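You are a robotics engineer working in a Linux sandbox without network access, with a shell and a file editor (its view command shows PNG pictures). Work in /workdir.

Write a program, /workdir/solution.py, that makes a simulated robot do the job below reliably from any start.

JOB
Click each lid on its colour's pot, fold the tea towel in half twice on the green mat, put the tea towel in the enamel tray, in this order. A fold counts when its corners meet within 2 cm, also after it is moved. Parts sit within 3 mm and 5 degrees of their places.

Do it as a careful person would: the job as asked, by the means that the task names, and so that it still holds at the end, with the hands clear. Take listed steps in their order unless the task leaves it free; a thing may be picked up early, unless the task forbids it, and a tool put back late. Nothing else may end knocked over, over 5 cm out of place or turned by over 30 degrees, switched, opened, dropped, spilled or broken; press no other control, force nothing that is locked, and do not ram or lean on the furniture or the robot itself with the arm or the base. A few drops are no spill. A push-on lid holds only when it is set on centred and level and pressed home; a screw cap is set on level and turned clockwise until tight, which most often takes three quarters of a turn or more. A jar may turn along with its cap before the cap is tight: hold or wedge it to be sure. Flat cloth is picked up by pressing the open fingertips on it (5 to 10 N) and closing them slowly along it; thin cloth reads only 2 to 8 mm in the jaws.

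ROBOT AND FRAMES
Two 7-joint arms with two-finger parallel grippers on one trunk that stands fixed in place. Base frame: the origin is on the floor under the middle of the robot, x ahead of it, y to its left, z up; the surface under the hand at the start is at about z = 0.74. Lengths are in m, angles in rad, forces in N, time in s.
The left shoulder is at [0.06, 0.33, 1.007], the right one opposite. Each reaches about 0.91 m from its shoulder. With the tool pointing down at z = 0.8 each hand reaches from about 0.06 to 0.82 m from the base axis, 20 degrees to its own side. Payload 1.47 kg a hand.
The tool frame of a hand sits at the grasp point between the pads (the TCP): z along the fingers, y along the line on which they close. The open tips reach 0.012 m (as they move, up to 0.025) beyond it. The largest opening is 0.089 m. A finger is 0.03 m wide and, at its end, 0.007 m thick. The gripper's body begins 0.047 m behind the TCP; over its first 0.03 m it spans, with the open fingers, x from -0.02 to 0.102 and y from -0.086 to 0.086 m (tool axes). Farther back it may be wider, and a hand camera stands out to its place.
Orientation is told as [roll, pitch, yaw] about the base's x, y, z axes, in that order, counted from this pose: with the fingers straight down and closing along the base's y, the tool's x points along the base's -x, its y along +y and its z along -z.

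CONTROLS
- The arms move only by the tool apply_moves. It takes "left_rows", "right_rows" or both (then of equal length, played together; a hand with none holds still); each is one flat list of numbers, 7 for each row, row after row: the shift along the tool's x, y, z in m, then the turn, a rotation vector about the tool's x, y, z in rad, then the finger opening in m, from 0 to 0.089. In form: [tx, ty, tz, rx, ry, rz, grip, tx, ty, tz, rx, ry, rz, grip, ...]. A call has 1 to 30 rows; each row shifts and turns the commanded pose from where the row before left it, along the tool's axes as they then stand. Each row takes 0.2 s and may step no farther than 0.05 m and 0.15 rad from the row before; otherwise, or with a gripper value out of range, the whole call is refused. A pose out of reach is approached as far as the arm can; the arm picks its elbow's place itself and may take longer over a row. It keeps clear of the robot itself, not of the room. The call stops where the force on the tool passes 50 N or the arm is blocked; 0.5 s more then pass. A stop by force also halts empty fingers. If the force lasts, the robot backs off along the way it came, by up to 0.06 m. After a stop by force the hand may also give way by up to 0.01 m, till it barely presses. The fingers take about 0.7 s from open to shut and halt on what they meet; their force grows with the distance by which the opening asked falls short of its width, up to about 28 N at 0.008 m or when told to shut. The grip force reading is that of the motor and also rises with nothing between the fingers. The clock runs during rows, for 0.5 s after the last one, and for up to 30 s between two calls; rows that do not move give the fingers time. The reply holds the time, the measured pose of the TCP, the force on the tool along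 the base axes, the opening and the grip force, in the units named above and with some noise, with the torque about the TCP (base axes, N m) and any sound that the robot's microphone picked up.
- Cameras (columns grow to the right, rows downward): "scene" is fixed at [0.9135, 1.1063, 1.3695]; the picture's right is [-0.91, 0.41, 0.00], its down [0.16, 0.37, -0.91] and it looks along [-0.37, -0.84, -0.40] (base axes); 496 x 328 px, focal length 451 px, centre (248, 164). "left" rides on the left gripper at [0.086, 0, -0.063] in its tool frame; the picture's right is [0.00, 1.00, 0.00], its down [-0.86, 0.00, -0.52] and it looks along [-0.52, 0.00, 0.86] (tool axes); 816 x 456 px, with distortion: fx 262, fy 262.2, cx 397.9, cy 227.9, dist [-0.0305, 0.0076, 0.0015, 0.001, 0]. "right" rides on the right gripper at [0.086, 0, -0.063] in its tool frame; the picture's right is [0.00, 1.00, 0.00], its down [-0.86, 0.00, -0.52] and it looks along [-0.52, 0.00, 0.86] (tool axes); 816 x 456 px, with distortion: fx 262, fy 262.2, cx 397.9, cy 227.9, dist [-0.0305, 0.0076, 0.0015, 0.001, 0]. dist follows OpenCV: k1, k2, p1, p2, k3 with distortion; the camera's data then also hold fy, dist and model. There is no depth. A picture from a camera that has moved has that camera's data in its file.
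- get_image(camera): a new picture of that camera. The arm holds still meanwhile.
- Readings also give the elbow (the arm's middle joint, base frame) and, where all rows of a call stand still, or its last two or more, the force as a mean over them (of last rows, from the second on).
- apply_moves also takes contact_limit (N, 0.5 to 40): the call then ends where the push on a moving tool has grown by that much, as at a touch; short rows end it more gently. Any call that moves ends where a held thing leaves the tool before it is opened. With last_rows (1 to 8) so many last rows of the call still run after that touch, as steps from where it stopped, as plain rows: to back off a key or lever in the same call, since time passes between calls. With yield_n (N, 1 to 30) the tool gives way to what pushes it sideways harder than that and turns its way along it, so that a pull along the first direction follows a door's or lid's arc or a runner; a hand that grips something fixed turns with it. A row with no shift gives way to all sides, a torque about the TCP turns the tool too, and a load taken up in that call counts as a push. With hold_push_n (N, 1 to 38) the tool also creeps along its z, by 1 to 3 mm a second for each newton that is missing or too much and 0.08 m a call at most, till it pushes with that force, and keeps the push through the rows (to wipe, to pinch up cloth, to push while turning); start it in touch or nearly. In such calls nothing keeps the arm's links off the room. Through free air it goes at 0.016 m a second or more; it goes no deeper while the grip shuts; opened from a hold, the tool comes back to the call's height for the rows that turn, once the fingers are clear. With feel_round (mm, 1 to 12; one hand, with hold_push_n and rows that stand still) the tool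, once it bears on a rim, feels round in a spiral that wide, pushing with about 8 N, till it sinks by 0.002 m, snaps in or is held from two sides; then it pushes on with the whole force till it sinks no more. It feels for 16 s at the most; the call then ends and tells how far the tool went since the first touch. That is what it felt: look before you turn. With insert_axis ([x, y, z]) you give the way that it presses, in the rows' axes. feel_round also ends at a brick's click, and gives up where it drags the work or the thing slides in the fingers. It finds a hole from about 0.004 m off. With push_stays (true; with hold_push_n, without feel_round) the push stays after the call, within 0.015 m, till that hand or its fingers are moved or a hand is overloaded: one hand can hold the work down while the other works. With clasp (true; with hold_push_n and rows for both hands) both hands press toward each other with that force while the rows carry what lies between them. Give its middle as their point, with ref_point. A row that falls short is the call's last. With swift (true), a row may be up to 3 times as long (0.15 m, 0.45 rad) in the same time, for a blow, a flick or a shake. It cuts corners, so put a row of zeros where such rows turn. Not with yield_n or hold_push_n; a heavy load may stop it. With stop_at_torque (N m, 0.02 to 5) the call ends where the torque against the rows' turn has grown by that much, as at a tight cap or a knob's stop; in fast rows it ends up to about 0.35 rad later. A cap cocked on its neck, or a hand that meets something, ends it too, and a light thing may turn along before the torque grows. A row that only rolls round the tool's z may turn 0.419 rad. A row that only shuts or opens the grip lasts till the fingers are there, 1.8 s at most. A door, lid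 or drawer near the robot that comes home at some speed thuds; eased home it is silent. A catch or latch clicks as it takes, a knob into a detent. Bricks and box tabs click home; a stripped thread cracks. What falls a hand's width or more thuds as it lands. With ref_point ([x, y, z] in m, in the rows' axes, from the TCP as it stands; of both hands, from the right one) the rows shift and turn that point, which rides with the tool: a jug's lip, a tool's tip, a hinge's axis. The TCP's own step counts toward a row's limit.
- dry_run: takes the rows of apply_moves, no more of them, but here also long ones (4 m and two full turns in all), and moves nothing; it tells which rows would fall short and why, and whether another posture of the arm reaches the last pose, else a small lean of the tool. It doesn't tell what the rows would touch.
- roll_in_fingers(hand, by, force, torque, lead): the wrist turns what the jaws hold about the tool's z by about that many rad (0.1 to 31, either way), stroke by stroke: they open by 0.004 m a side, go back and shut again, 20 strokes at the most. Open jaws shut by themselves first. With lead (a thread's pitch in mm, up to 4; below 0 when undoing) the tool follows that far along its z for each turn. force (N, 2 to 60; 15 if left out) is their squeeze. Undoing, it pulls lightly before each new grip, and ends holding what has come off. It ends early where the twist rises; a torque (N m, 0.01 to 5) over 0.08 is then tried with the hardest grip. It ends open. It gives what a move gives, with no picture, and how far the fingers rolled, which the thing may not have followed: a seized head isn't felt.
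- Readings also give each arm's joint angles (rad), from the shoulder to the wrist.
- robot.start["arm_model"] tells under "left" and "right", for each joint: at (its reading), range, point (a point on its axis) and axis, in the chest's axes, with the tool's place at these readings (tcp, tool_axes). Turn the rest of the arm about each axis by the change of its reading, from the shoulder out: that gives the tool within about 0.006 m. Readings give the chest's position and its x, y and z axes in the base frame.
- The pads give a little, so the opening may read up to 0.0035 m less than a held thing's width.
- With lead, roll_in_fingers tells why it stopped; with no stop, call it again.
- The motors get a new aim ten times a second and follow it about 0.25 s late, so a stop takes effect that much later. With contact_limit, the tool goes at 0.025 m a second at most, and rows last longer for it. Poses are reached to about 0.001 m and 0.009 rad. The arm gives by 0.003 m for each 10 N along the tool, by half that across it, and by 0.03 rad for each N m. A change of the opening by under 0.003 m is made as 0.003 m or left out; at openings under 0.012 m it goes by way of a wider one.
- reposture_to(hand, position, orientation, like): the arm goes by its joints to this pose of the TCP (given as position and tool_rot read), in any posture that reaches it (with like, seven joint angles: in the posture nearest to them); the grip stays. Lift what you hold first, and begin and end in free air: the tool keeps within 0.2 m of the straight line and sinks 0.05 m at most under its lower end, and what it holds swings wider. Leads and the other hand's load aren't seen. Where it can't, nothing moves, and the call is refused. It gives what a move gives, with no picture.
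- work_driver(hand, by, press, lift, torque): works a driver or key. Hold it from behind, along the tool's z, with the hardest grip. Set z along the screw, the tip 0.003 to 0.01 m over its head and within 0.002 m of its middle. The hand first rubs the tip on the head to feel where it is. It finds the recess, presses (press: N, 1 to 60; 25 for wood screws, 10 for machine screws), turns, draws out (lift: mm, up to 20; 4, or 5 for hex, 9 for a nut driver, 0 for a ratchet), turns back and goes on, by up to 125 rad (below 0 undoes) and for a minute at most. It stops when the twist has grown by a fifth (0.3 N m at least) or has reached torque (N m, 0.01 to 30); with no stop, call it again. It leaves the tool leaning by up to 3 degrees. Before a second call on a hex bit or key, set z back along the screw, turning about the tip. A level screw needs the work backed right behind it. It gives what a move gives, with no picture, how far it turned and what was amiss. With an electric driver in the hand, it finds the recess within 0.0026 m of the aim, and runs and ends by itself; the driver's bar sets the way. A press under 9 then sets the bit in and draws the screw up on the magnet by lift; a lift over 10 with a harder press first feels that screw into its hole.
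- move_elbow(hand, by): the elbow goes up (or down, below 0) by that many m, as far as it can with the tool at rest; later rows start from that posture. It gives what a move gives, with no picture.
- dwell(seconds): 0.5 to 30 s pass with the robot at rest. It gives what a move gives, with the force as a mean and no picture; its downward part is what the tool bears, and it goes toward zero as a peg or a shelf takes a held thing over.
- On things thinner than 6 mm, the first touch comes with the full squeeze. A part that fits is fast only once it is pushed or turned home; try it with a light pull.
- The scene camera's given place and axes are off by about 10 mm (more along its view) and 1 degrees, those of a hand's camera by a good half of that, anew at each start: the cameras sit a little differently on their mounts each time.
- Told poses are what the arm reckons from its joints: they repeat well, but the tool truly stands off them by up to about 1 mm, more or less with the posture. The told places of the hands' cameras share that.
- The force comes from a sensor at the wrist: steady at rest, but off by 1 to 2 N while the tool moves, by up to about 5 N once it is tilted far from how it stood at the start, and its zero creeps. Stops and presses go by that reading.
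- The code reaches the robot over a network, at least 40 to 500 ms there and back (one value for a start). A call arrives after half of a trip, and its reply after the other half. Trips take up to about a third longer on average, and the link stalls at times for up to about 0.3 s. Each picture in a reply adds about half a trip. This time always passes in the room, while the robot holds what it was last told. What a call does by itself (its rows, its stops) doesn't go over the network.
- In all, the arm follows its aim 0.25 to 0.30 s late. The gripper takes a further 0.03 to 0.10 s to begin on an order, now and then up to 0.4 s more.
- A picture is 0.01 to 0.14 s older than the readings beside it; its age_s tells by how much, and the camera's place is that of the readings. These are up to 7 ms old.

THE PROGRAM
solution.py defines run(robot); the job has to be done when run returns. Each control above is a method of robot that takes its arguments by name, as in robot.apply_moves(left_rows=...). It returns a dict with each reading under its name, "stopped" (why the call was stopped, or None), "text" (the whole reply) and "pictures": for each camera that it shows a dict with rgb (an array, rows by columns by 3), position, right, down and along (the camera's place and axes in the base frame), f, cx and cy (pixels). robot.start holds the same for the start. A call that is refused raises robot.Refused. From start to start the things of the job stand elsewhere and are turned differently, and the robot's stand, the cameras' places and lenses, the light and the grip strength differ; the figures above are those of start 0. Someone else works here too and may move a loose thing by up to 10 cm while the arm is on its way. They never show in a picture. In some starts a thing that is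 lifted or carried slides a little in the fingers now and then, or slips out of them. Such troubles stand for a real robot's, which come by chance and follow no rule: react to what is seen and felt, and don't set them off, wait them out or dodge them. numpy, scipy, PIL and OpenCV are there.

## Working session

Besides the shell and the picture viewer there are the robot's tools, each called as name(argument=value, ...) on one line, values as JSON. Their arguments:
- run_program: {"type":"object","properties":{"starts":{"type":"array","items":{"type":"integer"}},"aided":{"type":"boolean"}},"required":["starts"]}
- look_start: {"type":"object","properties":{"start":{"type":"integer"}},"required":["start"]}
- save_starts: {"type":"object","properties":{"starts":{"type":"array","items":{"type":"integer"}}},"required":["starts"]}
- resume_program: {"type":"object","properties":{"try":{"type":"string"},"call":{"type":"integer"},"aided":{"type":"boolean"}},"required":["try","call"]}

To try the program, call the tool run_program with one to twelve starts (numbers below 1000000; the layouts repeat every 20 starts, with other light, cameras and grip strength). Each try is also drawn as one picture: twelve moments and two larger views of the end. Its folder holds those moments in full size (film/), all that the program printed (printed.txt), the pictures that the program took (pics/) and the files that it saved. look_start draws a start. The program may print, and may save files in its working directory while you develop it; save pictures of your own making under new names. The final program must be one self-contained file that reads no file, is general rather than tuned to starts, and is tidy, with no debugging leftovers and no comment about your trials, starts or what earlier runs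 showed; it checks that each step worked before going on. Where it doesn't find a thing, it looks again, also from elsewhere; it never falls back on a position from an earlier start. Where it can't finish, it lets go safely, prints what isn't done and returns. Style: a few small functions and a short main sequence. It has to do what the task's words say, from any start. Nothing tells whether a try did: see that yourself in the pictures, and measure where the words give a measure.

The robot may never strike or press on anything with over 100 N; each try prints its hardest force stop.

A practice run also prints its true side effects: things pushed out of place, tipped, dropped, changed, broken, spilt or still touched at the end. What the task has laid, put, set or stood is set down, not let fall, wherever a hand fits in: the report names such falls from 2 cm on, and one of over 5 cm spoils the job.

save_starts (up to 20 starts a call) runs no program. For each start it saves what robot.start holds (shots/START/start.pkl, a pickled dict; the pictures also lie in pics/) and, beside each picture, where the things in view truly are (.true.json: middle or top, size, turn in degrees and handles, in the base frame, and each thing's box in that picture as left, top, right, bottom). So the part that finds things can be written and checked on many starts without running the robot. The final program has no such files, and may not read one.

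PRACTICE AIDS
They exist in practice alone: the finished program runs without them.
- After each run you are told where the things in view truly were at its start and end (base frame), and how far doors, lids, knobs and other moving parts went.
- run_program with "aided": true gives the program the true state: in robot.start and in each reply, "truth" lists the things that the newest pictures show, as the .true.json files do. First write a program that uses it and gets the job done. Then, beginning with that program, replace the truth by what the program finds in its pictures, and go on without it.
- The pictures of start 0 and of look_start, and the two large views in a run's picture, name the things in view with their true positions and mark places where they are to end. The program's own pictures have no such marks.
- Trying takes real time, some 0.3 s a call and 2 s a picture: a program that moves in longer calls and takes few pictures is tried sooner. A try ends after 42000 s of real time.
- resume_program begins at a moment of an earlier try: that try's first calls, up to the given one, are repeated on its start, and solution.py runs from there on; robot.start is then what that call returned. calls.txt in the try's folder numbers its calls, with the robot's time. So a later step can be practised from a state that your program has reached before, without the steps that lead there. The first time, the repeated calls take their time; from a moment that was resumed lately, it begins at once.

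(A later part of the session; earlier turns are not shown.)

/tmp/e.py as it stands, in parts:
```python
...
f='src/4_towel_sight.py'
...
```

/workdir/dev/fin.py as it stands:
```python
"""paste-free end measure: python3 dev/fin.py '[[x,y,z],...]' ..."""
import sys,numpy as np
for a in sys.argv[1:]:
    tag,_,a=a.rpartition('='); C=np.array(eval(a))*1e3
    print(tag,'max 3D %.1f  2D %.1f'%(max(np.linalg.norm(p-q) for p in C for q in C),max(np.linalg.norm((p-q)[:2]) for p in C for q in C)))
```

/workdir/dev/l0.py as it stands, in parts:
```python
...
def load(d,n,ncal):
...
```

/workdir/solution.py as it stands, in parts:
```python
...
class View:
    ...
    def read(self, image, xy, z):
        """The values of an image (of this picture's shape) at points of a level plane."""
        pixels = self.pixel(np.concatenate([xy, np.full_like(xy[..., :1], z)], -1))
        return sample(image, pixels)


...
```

View /workdir/dev/v.png

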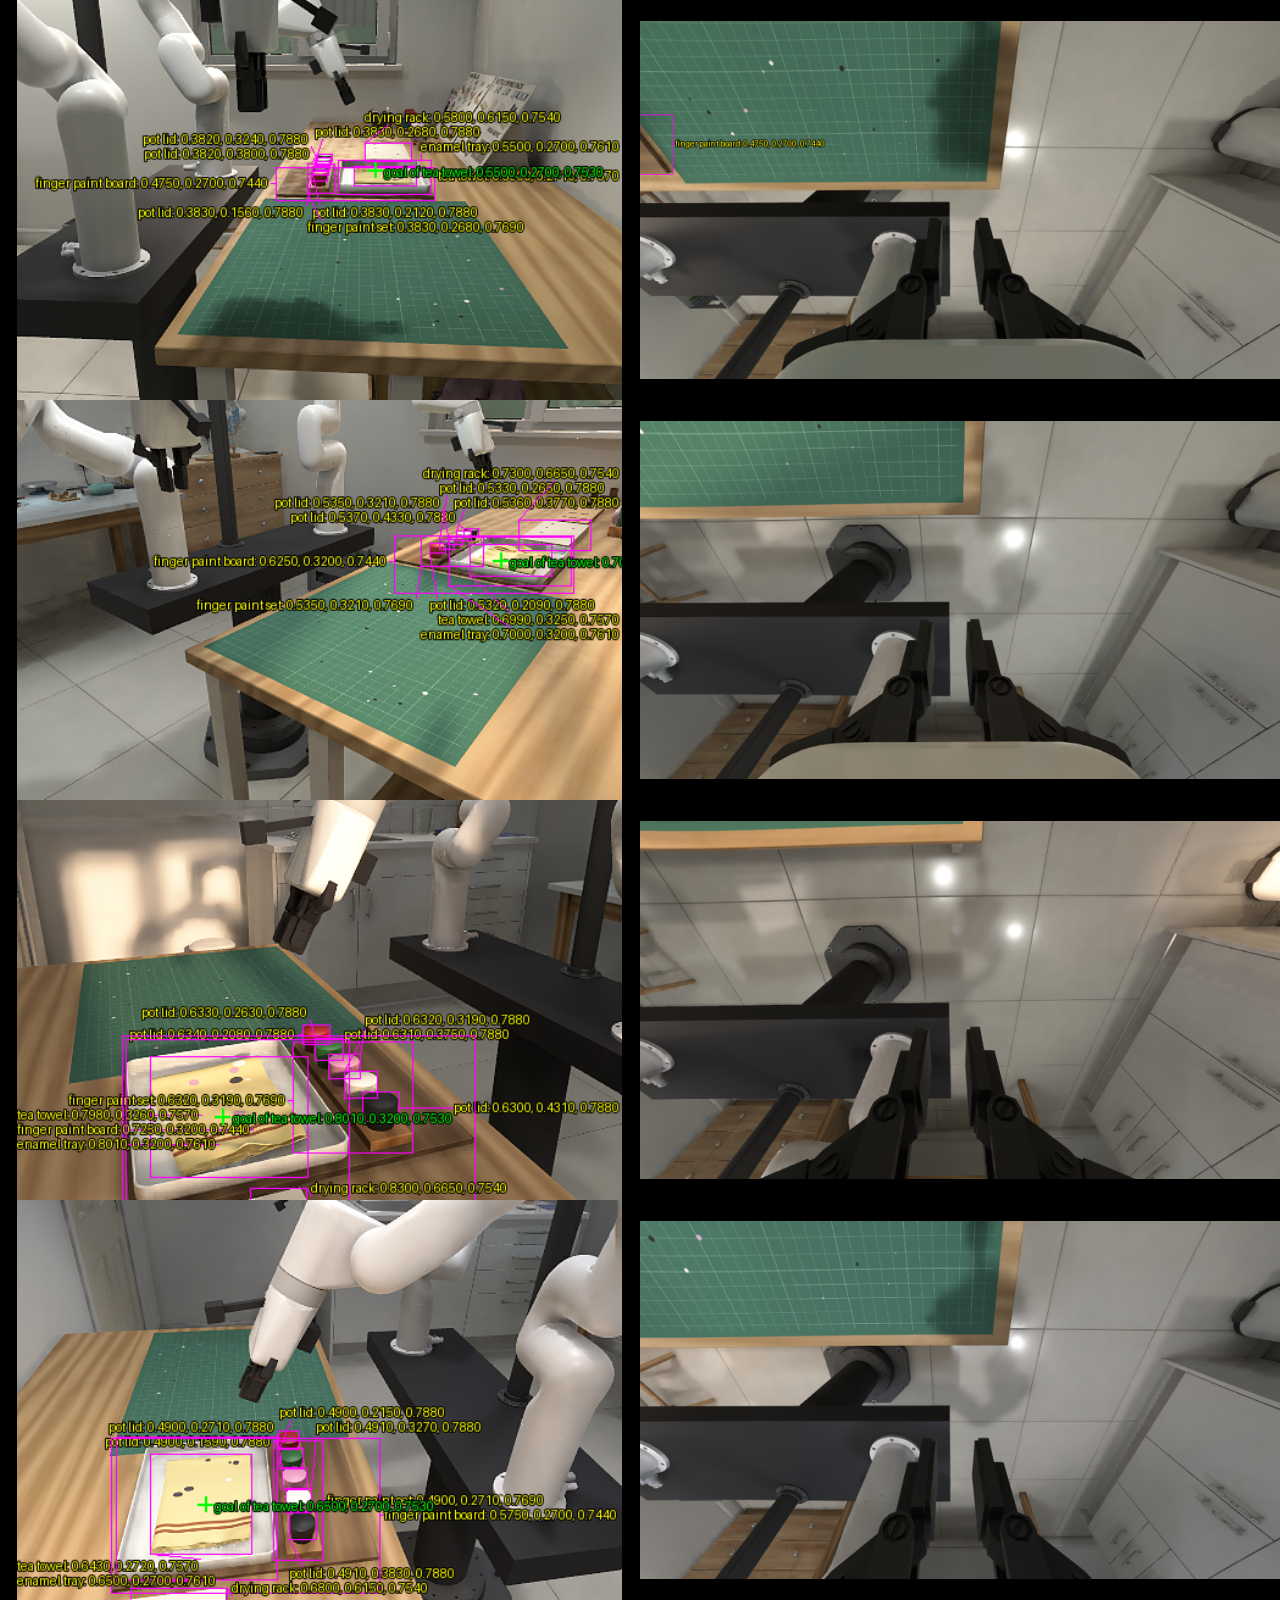

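View /workdir/runs/099_start1007/film.png

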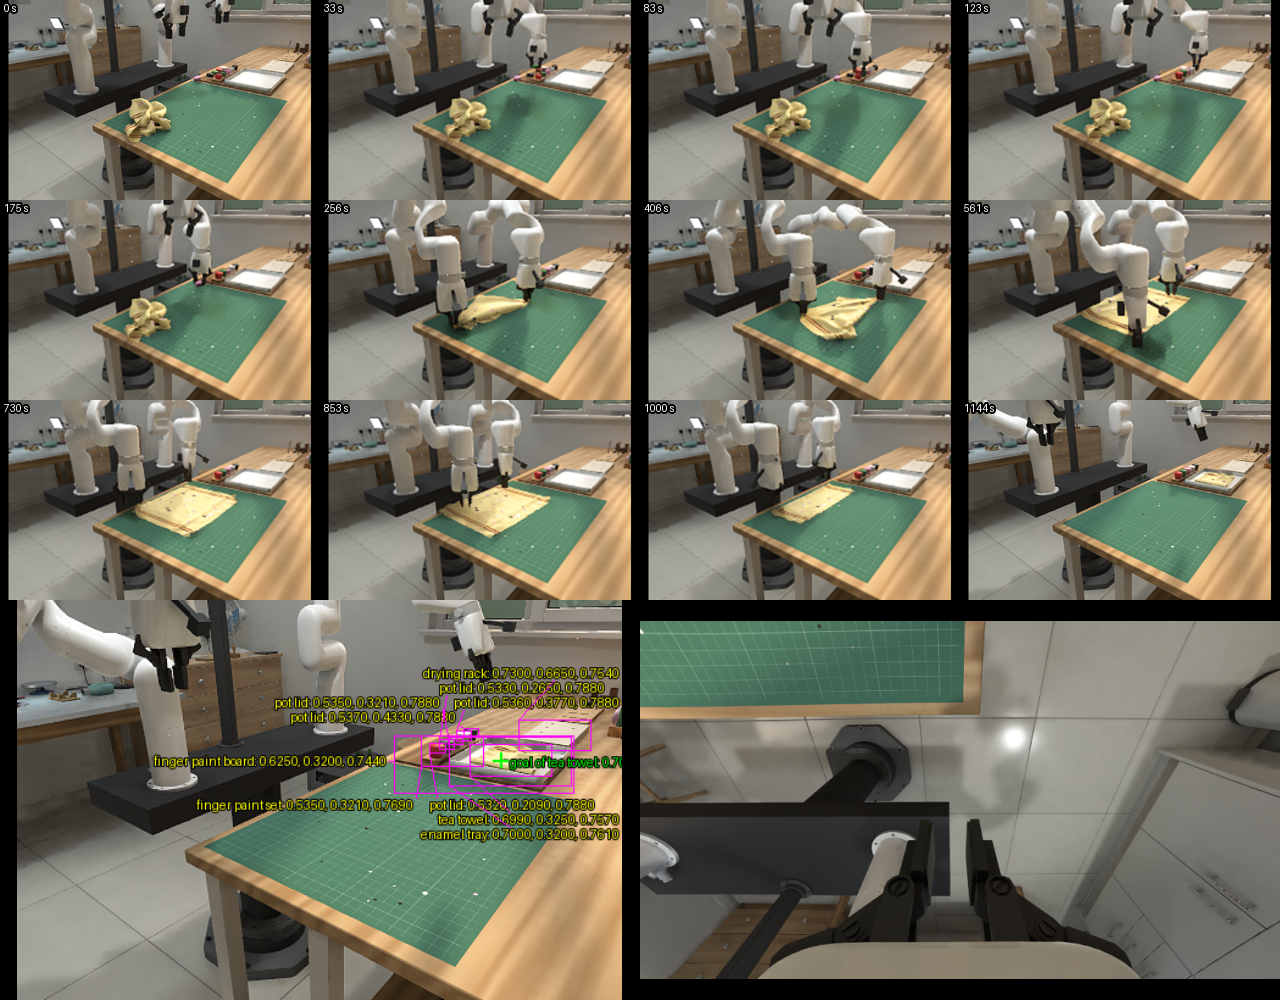

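run_program(starts=[1028,1035,1042,1049,1056,1063], aided=false)

```text
start 1028: the program ran to its end; ended at 586 s after 277 calls; force stops 0; side effects: none; picture: runs/100_start1028/film.png
truly, at the start (base frame, m): pot lid middle [0.307, 0.208, 0.757], turned -90.0 degrees; pot lid middle [0.307, 0.393, 0.757], turned -90.0 degrees; pot lid middle [0.275, 0.11, 0.753], turned -23.0 degrees; pot lid middle [0.307, 0.27, 0.757], turned -90.0 degrees; pot lid middle [0.282, 0.331, 0.757], turned 7.0 degrees; tea towel middle [0.368, -0.378, 0.761], its own corners [[0.382, -0.325, 0.741], [0.452, -0.492, 0.744], [0.374, -0.443, 0.812], [0.27, -0.291, 0.741]], 27% lying open; green mat top [0.5, -0.22, 0.74], turned 90.0 degrees; enamel tray top [0.55, 0.27, 0.753], turned -90.0 degrees; finger paint set middle [0.385, 0.27, 0.769], turned -90.0 degrees; finger paint board middle [0.475, 0.27, 0.744], turned -90.0 degrees; enamel tray middle [0.55, 0.27, 0.761], turned -90.0 degrees
truly, at the end (base frame, m): pot lid middle [0.385, 0.383, 0.788], turned -90.0 degrees; pot lid middle [0.385, 0.327, 0.788], turned -121.0 degrees; pot lid middle [0.385, 0.271, 0.788], turned -28.0 degrees; pot lid middle [0.385, 0.215, 0.788], turned -91.0 degrees; pot lid middle [0.385, 0.159, 0.788], turned 8.0 degrees; tea towel middle [0.553, 0.279, 0.757], its own corners [[0.483, 0.378, 0.761], [0.479, 0.374, 0.754], [0.478, 0.375, 0.758], [0.48, 0.375, 0.761]], 26% lying open; green mat top [0.5, -0.22, 0.74], turned 90.0 degrees; enamel tray top [0.551, 0.27, 0.753], turned -90.0 degrees; finger paint set middle [0.385, 0.271, 0.769], turned -90.0 degrees; finger paint board middle [0.475, 0.27, 0.744], turned -90.0 degrees; enamel tray middle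 [0.551, 0.27, 0.761], turned -90.0 degrees; drying rack middle [0.58, 0.615, 0.754], turned -90.0 degrees

start 1035: the program ran to its end; ended at 1566 s after 699 calls; force stops 0; side effects: none; picture: runs/100_start1035/film.png
truly, at the start (base frame, m): pot lid middle [0.373, 0.193, 0.757], turned 89.0 degrees; pot lid middle [0.316, 0.415, 0.754], turned -57.0 degrees; pot lid middle [0.366, 0.114, 0.757], turned -78.0 degrees; pot lid middle [0.357, 0.27, 0.757], turned -90.0 degrees; pot lid middle [0.357, 0.332, 0.757], turned -90.0 degrees; tea towel middle [0.418, -0.406, 0.762], its own corners [[0.417, -0.363, 0.745], [0.507, -0.503, 0.743], [0.459, -0.447, 0.793], [0.322, -0.293, 0.742]], 24% lying open; green mat top [0.55, -0.22, 0.74], turned 90.0 degrees; enamel tray top [0.6, 0.27, 0.753], turned -90.0 degrees; finger paint set middle [0.435, 0.27, 0.769], turned -90.0 degrees; finger paint board middle [0.525, 0.27, 0.744], turned -90.0 degrees; enamel tray middle [0.6, 0.27, 0.761], turned -90.0 degrees
truly, at the end (base frame, m): pot lid middle [0.437, 0.38, 0.788], turned -171.0 degrees; pot lid middle [0.437, 0.324, 0.788], turned -54.0 degrees; pot lid middle [0.437, 0.268, 0.788], turned -78.0 degrees; pot lid middle [0.436, 0.212, 0.788], turned -89.0 degrees; pot lid middle [0.436, 0.156, 0.788], turned -91.0 degrees; tea towel middle [0.599, 0.275, 0.757], its own corners [[0.531, 0.376, 0.759], [0.529, 0.372, 0.759], [0.53, 0.376, 0.754], [0.545, 0.367, 0.777]], 25% lying open; green mat top [0.55, -0.22, 0.74], turned 90.0 degrees; enamel tray top [0.601, 0.27, 0.753], turned -90.0 degrees; finger paint set middle [0.437, 0.268, 0.769], turned -90.0 degrees; finger paint board middle [0.525, 0.27, 0.744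], turned -90.0 degrees; enamel tray middle [0.601, 0.27, 0.761], turned -90.0 degrees; drying rack middle [0.63, 0.615, 0.754], turned -90.0 degrees

start 1042: the program ran to its end; ended at 963 s after 455 calls; force stops 0; side effects: none; picture: runs/100_start1042/film.png
truly, at the start (base frame, m): pot lid middle [0.307, 0.159, 0.757], turned -90.0 degrees; pot lid middle [0.283, 0.376, 0.754], turned -48.0 degrees; pot lid middle [0.307, 0.097, 0.757], turned -90.0 degrees; pot lid middle [0.307, 0.22, 0.757], turned -90.0 degrees; pot lid middle [0.307, 0.282, 0.757], turned -90.0 degrees; tea towel middle [0.378, -0.464, 0.759], its own corners [[0.398, -0.408, 0.741], [0.494, -0.561, 0.746], [0.417, -0.503, 0.782], [0.236, -0.368, 0.741]], 30% lying open; green mat top [0.5, -0.27, 0.74], turned 90.0 degrees; enamel tray top [0.55, 0.22, 0.753], turned -90.0 degrees; finger paint set middle [0.385, 0.22, 0.769], turned -90.0 degrees; finger paint board middle [0.475, 0.22, 0.744], turned -90.0 degrees; enamel tray middle [0.55, 0.22, 0.761], turned -90.0 degrees
truly, at the end (base frame, m): pot lid middle [0.386, 0.331, 0.788], turned -90.0 degrees; pot lid middle [0.386, 0.275, 0.788], turned -56.0 degrees; pot lid middle [0.385, 0.219, 0.788], turned -91.0 degrees; pot lid middle [0.385, 0.163, 0.788], turned -90.0 degrees; pot lid middle [0.385, 0.107, 0.788], turned -90.0 degrees; tea towel middle [0.54, 0.223, 0.757], its own corners [[0.472, 0.325, 0.76], [0.475, 0.324, 0.758], [0.478, 0.329, 0.754], [0.479, 0.316, 0.762]], 26% lying open; green mat top [0.5, -0.27, 0.74], turned 90.0 degrees; enamel tray top [0.551, 0.22, 0.753], turned -90.0 degrees; finger paint set middle [0.385, 0.219, 0.769], turned -90.0 degrees; finger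 paint board middle [0.475, 0.22, 0.744], turned -90.0 degrees; enamel tray middle [0.551, 0.22, 0.761], turned -90.0 degrees; drying rack middle [0.58, 0.565, 0.754], turned -90.0 degrees

start 1049: the program ran to its end; ended at 578 s after 289 calls; force stops 0; side effects: none; picture: runs/100_start1049/film.png
truly, at the start (base frame, m): pot lid middle [0.407, 0.109, 0.757], turned -90.0 degrees; pot lid middle [0.407, 0.293, 0.757], turned -90.0 degrees; pot lid middle [0.382, 0.009, 0.754], turned -22.0 degrees; pot lid middle [0.407, 0.17, 0.757], turned -90.0 degrees; pot lid middle [0.407, 0.232, 0.757], turned -90.0 degrees; tea towel middle [0.476, -0.511, 0.762], its own corners [[0.499, -0.46, 0.741], [0.525, -0.644, 0.743], [0.503, -0.571, 0.791], [0.409, -0.383, 0.741]], 27% lying open; green mat top [0.6, -0.32, 0.74], turned 90.0 degrees; enamel tray top [0.65, 0.17, 0.753], turned -90.0 degrees; finger paint set middle [0.485, 0.17, 0.769], turned -90.0 degrees; finger paint board middle [0.575, 0.17, 0.744], turned -90.0 degrees; enamel tray middle [0.65, 0.17, 0.761], turned -90.0 degrees
truly, at the end (base frame, m): pot lid middle [0.489, 0.283, 0.788], turned -91.0 degrees; pot lid middle [0.489, 0.227, 0.788], turned -90.0 degrees; pot lid middle [0.489, 0.171, 0.788], turned -22.0 degrees; pot lid middle [0.488, 0.115, 0.788], turned -91.0 degrees; pot lid middle [0.488, 0.059, 0.788], turned -91.0 degrees; tea towel middle [0.653, 0.171, 0.757], its own corners [[0.58, 0.271, 0.756], [0.581, 0.265, 0.755], [0.587, 0.269, 0.755], [0.581, 0.267, 0.758]], 25% lying open; green mat top [0.6, -0.32, 0.74], turned 90.0 degrees; enamel tray top [0.651, 0.17, 0.753], turned -90.0 degrees; finger paint set middle [0.489, 0.171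, 0.769], turned -90.0 degrees; finger paint board middle [0.575, 0.17, 0.744], turned -90.0 degrees; enamel tray middle [0.651, 0.17, 0.761], turned -90.0 degrees; drying rack middle [0.68, 0.515, 0.754], turned -90.0 degrees

start 1056: the program ran to its end; ended at 508 s after 290 calls; force stops 0; side effects: none; picture: runs/100_start1056/film.png
truly, at the start (base frame, m): pot lid middle [0.357, 0.259, 0.757], turned -90.0 degrees; pot lid middle [0.332, 0.473, 0.754], turned -22.0 degrees; pot lid middle [0.357, 0.197, 0.757], turned -90.0 degrees; pot lid middle [0.357, 0.32, 0.757], turned -90.0 degrees; pot lid middle [0.357, 0.382, 0.757], turned -90.0 degrees; tea towel middle [0.432, -0.355, 0.762], its own corners [[0.437, -0.325, 0.742], [0.468, -0.496, 0.746], [0.45, -0.413, 0.805], [0.354, -0.245, 0.741]], 24% lying open; green mat top [0.55, -0.17, 0.74], turned 90.0 degrees; enamel tray top [0.6, 0.32, 0.753], turned -90.0 degrees; finger paint set middle [0.435, 0.32, 0.769], turned -90.0 degrees; finger paint board middle [0.525, 0.32, 0.744], turned -90.0 degrees; enamel tray middle [0.6, 0.32, 0.761], turned -90.0 degrees
truly, at the end (base frame, m): pot lid middle [0.435, 0.429, 0.788], turned -23.0 degrees; pot lid middle [0.435, 0.373, 0.788], turned -17.0 degrees; pot lid middle [0.436, 0.317, 0.788], turned -88.0 degrees; pot lid middle [0.436, 0.261, 0.788], turned -90.0 degrees; pot lid middle [0.437, 0.205, 0.788], turned -89.0 degrees; tea towel middle [0.598, 0.326, 0.757], its own corners [[0.523, 0.426, 0.756], [0.524, 0.413, 0.755], [0.526, 0.421, 0.755], [0.521, 0.42, 0.757]], 25% lying open; green mat top [0.55, -0.17, 0.74], turned 90.0 degrees; enamel tray top [0.601, 0.32, 0.753], turned -90.0 degrees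; finger paint set middle [0.436, 0.317, 0.769], turned -89.0 degrees; finger paint board middle [0.525, 0.32, 0.744], turned -90.0 degrees; enamel tray middle [0.601, 0.32, 0.761], turned -90.0 degrees; drying rack middle [0.63, 0.665, 0.754], turned -90.0 degrees

start 1063: the program ran to its end; ended at 805 s after 392 calls; force stops 0; side effects: none; picture: runs/100_start1063/film.png
truly, at the start (base frame, m): pot lid middle [0.357, 0.208, 0.757], turned -90.0 degrees; pot lid middle [0.337, 0.433, 0.754], turned 119.0 degrees; pot lid middle [0.324, 0.128, 0.755], turned -28.0 degrees; pot lid middle [0.357, 0.27, 0.757], turned -90.0 degrees; pot lid middle [0.357, 0.332, 0.757], turned -90.0 degrees; tea towel middle [0.414, -0.411, 0.76], its own corners [[0.416, -0.376, 0.741], [0.51, -0.512, 0.744], [0.457, -0.446, 0.791], [0.299, -0.308, 0.741]], 28% lying open; green mat top [0.55, -0.22, 0.74], turned 90.0 degrees; enamel tray top [0.6, 0.27, 0.753], turned -90.0 degrees; finger paint set middle [0.435, 0.27, 0.769], turned -90.0 degrees; finger paint board middle [0.525, 0.27, 0.744], turned -90.0 degrees; enamel tray middle [0.6, 0.27, 0.761], turned -90.0 degrees
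truly, at the end (base frame, m): pot lid middle [0.44, 0.38, 0.788], turned -91.0 degrees; pot lid middle [0.44, 0.324, 0.788], turned 114.0 degrees; pot lid middle [0.44, 0.268, 0.788], turned 30.0 degrees; pot lid middle [0.441, 0.212, 0.788], turned -90.0 degrees; pot lid middle [0.441, 0.156, 0.788], turned -91.0 degrees; tea towel middle [0.609, 0.272, 0.757], its own corners [[0.542, 0.371, 0.765], [0.533, 0.366, 0.755], [0.532, 0.367, 0.76], [0.537, 0.368, 0.76]], 25% lying open; green mat top [0.55, -0.22, 0.74], turned 90.0 degrees; enamel tray top [0.601, 0.27, 0.753], turned -90.0 degrees; finger paint set middle [0.44, 0.268, 0.769], turned -90.0 degrees; finger paint board middle [0.525, 0.27, 0.744], turned -90.0 degrees; enamel tray middle [0.601, 0.27, 0.761], turned -90.0 degrees; drying rack middle [0.63, 0.615, 0.754], turned -90.0 degrees
```

```bash
cd /workdir; python3 dev/fin.py '1028=[[0.483, 0.378, 0.761], [0.479, 0.374, 0.754], [0.478, 0.375, 0.758], [0.48, 0.375, 0.761]]' '1035=[[0.531, 0.376, 0.759], [0.529, 0.372, 0.759], [0.53, 0.376, 0.754], [0.545, 0.367, 0.777]]' '1042=[[0.472, 0.325, 0.76], [0.475, 0.324, 0.758], [0.478, 0.329, 0.754], [0.479, 0.316, 0.762]]' '1049=[[0.58, 0.271, 0.756], [0.581, 0.265, 0.755], [0.587, 0.269, 0.755], [0.581, 0.267, 0.758]]' '1056=[[0.523, 0.426, 0.756], [0.524, 0.413, 0.755], [0.526, 0.421, 0.755], [0.521, 0.42, 0.757]]' '1063=[[0.542, 0.371, 0.765], [0.533, 0.366, 0.755], [0.532, 0.367, 0.76], [0.537, 0.368, 0.76]]'; wc -c runs/100_*/printed.txt; cmp solution.py dev/solution_099.py && echo same; python3 - <<'EOF'
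import cv2,numpy as np,glob
ims=[]
for d in sorted(glob.glob('/workdir/runs/099_*')+glob.glob('/workdir/runs/100_*')):
    im=cv2.imread(sorted(glob.glob(d+'/pics/*_left.png'),key=lambda f:int(f.split('/')[-1].split('_')[0]))[-1])[:400,130:690].copy()
    cv2.putText(im,d[-4:],(5,25),0,0.9,(0,0,255),2); ims.append(im)
ims+= [ims[0]*0]*2
cv2.imwrite('/workdir/dev/v.png',np.vstack([np.hstack(ims[k:k+3]) for k in range(0,12,3)]))
EOF
```

```text
1028 max 3D 9.0  2D 5.8
1035 max 3D 28.9  2D 17.5
1042 max 3D 15.3  2D 13.0
1049 max 3D 7.3  2D 7.3
1056 max 3D 13.1  2D 13.0
1063 max 3D 14.4  2D 10.8
0 runs/100_start1028/printed.txt
0 runs/100_start1035/printed.txt
0 runs/100_start1042/printed.txt
0 runs/100_start1049/printed.txt
0 runs/100_start1056/printed.txt
0 runs/100_start1063/printed.txt
0 total
same
```

View /workdir/dev/v.png

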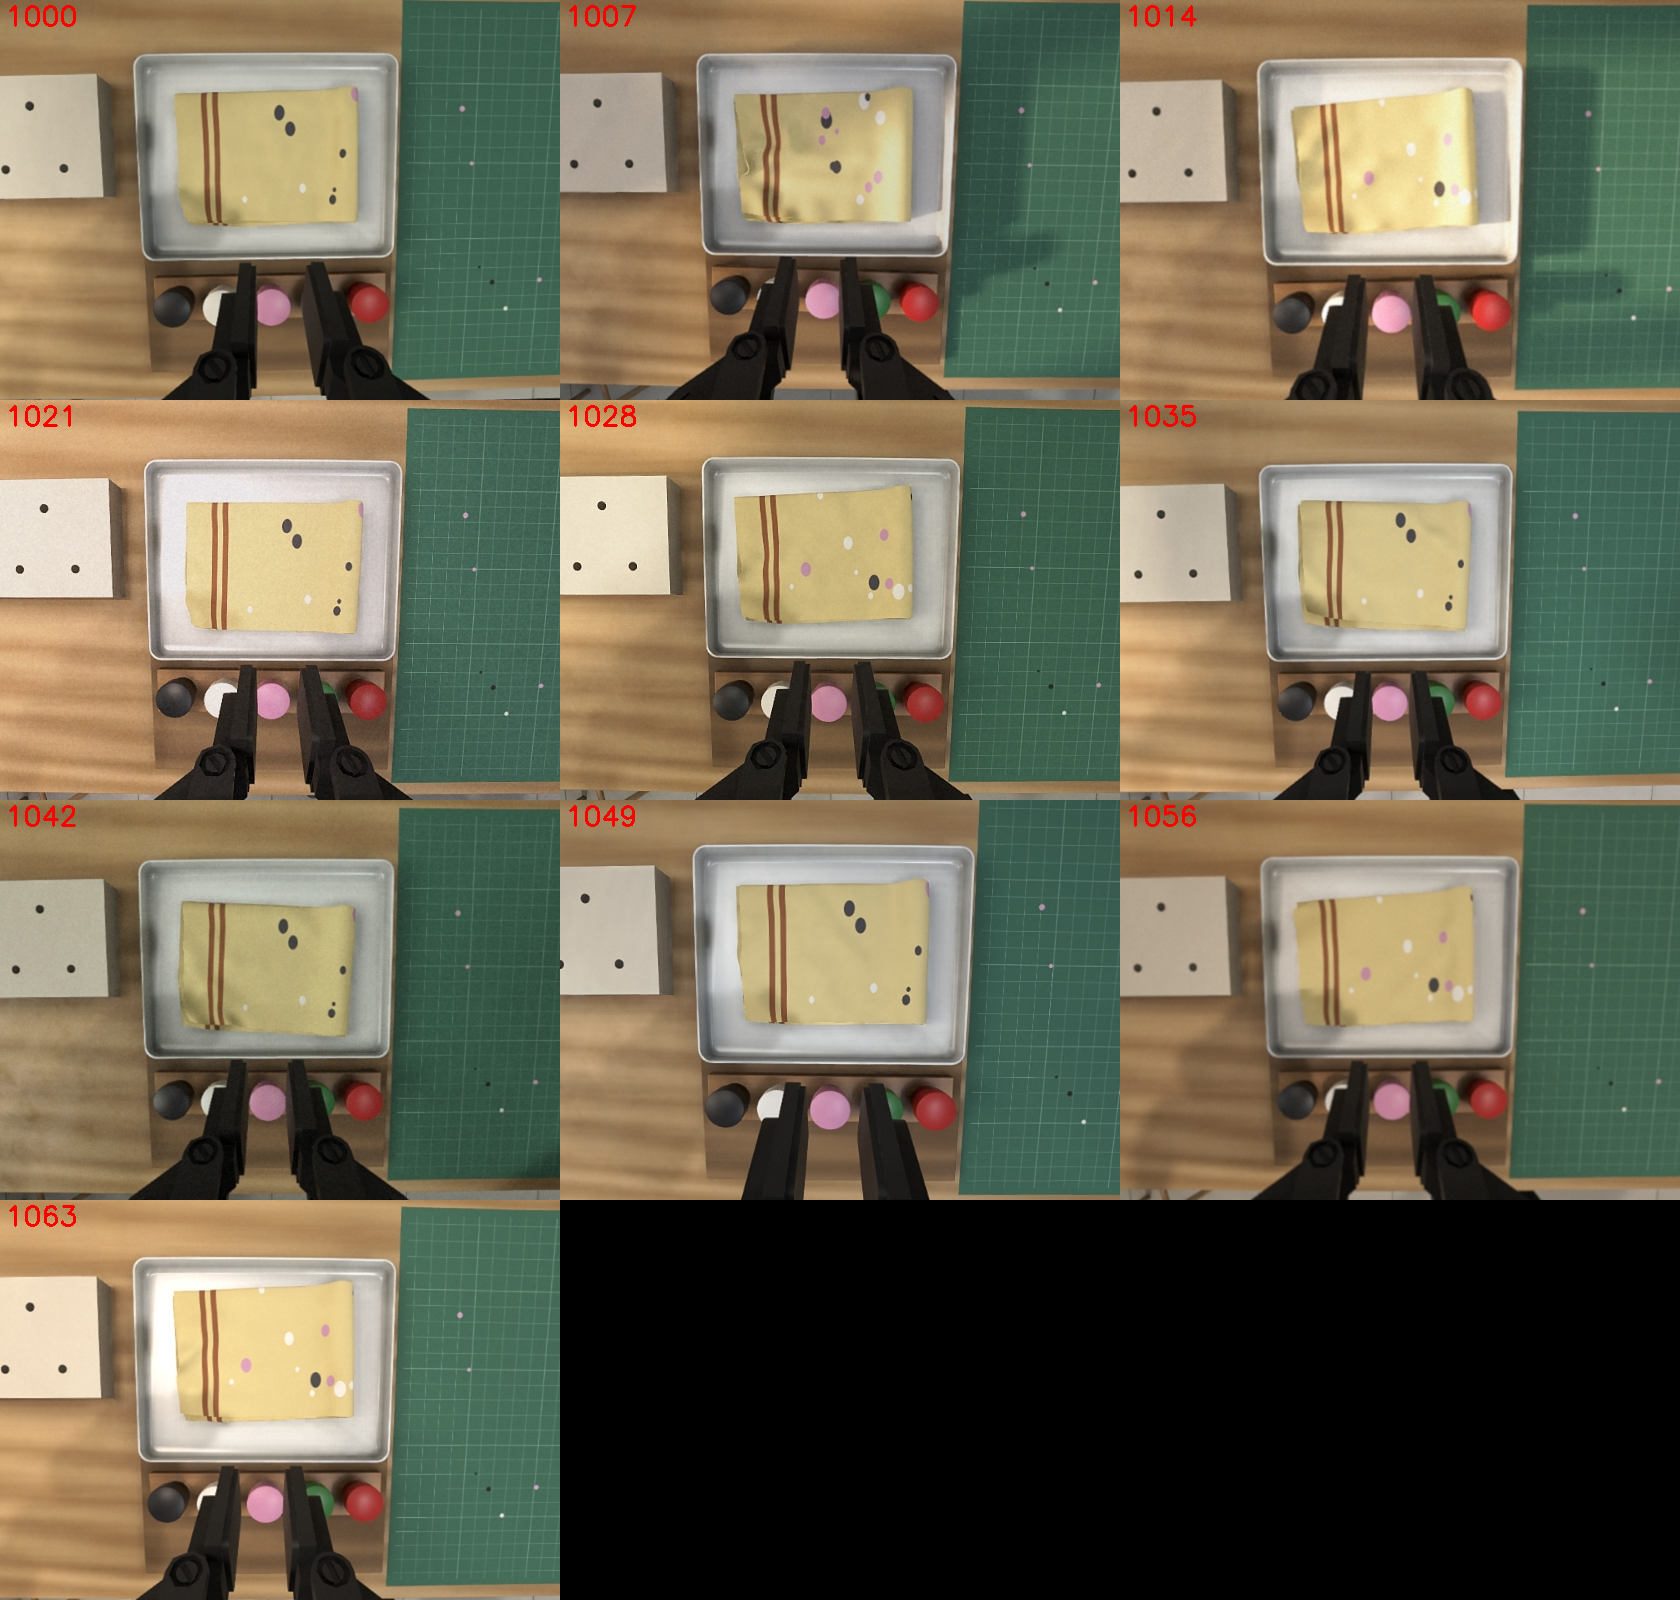

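View /workdir/runs/100_start1035/film.png

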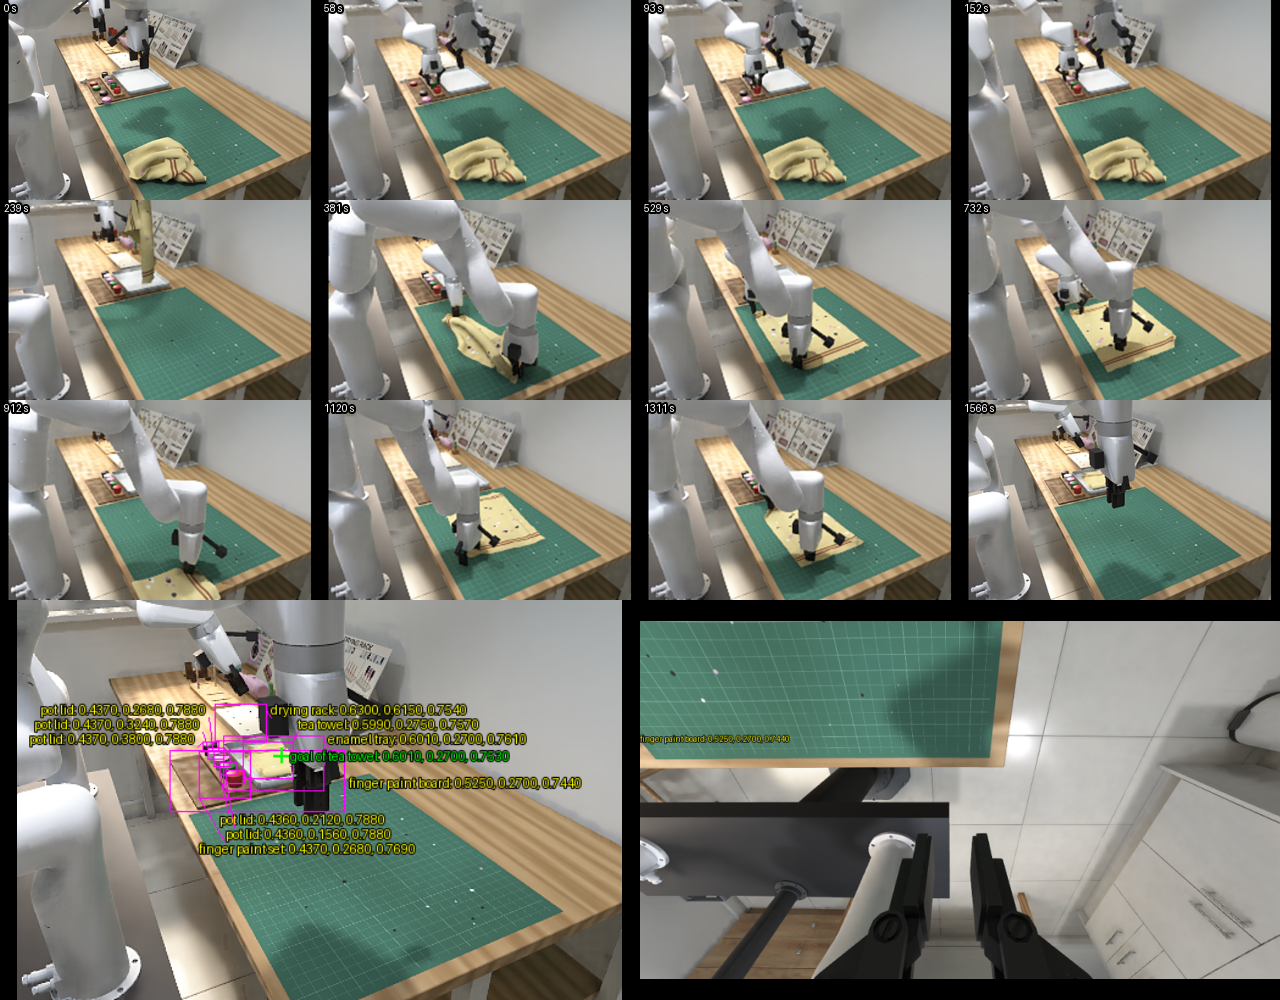

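```bash
cd /workdir; head -3 runs/100_start1035/calls.txt; cat > /tmp/cs.py <<'EOF'
import cv2,numpy as np,glob,json,sys,re
def sheet(dirs,out,cols=16):
    rows=[]
    for d in dirs:
        fs=sorted(glob.glob(d+'/pics/*_*.png'),key=lambda f:int(f.split('/')[-1].split('_')[0])); ims=[]
        J=[json.load(open(f[:-3]+'json')) for f in fs]
        for f,j in zip(fs,J):
            n=int(f.split('/')[-1].split('_')[0]); p=j['position']
            if n>14 and f.endswith('right.png') and p[2]>1.02 or f.endswith('left.png') and 1.06<p[2]<1.09 and n>60:
                im=cv2.resize(cv2.imread(f)[40:400,190:610],(120,103),interpolation=cv2.INTER_AREA); cv2.putText(im,'%s/%d'%(d[-4:],n),(1,10),0,0.38,(0,0,255),1); ims.append(im)
        ims+=[ims[0]*0]*(-len(ims)%cols); rows+=[np.hstack(ims[k:k+cols]) for k in range(0,len(ims),cols)]
    cv2.imwrite(out,np.vstack(rows))
D=sorted(glob.glob('/workdir/runs/099_*')+glob.glob('/workdir/runs/100_*'))
sheet([d for d in D if d[-4:] in ('1035','1007','1042','1063')],'/workdir/dev/v.png')
sheet([d for d in D if d[-4:] not in ('1035','1007','1042','1063')],'/workdir/dev/v2.png')
for d in D:
    fs=sorted(glob.glob(d+'/pics/*_left.json'),key=lambda f:int(f.split('/')[-1].split('_')[0])); z=[json.load(open(f))['position'][2] for f in fs]
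    print(d[-4:],'set looks',sum(1.09<a<1.12 for a in z[4:])//2,'close looks',sum(0.915<a<0.96 for a in z))
EOF
python3 /tmp/cs.py
```

```text
1 2.6 s apply_moves
2 2.9 s get_image
3 3.4 s get_image
1000 set looks 2 close looks 12
1007 set looks 2 close looks 12
1014 set looks 1 close looks 10
1021 set looks 3 close looks 14
1028 set looks 3 close looks 14
1035 set looks 2 close looks 12
1042 set looks 2 close looks 12
1049 set looks 2 close looks 12
1056 set looks 3 close looks 14
1063 set looks 3 close looks 14
```

View /workdir/dev/v.png

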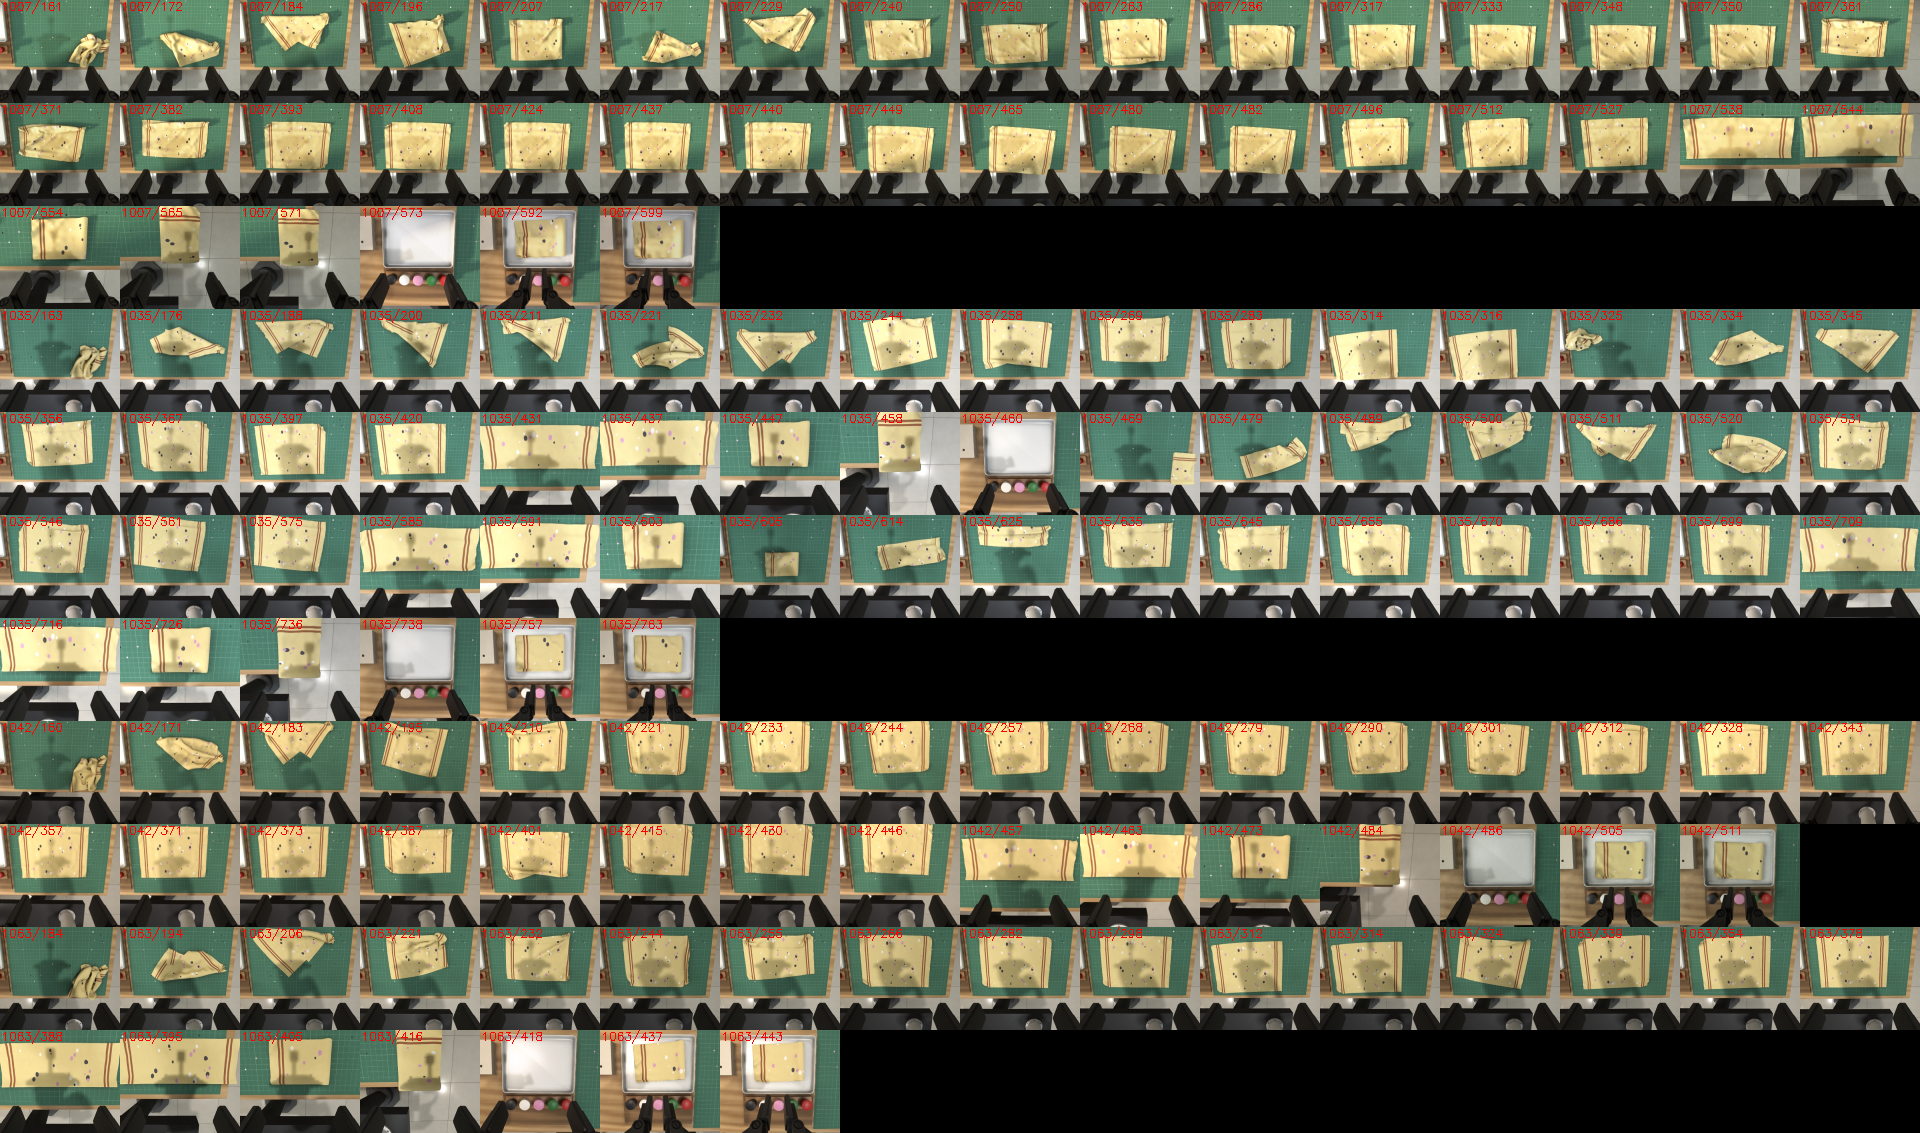

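View /workdir/dev/v2.png

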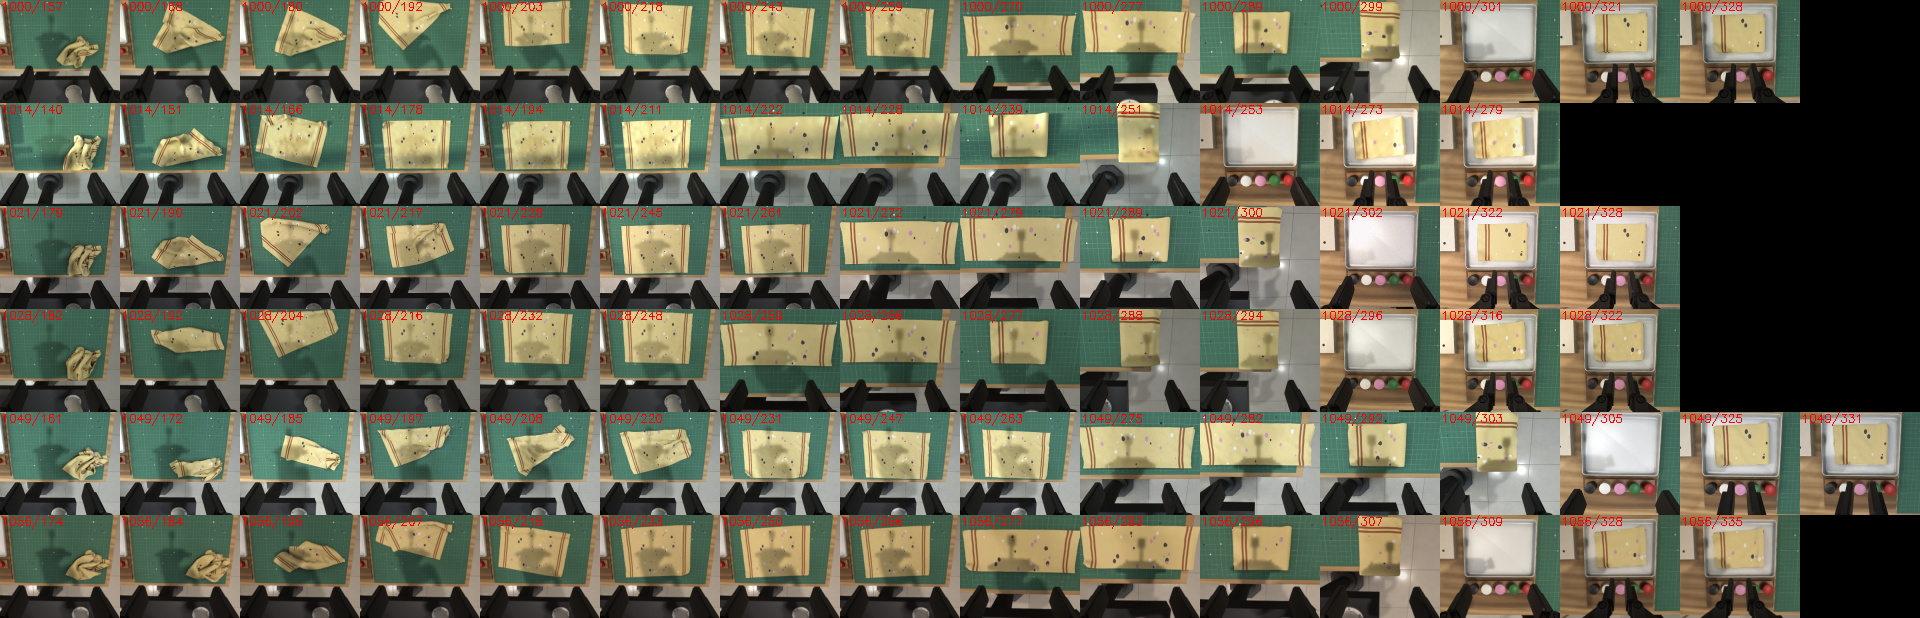

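```bash
cd /workdir && cmp solution.py dev/solution_099.py && echo same && wc -l solution.py && python3 -c "import ast;ast.parse(open('solution.py').read());print('parses')" && grep -nE "truth|open\(|imwrite|pickle|\.save\(" solution.py | head
```

```text
same
1340 solution.py
parses
```

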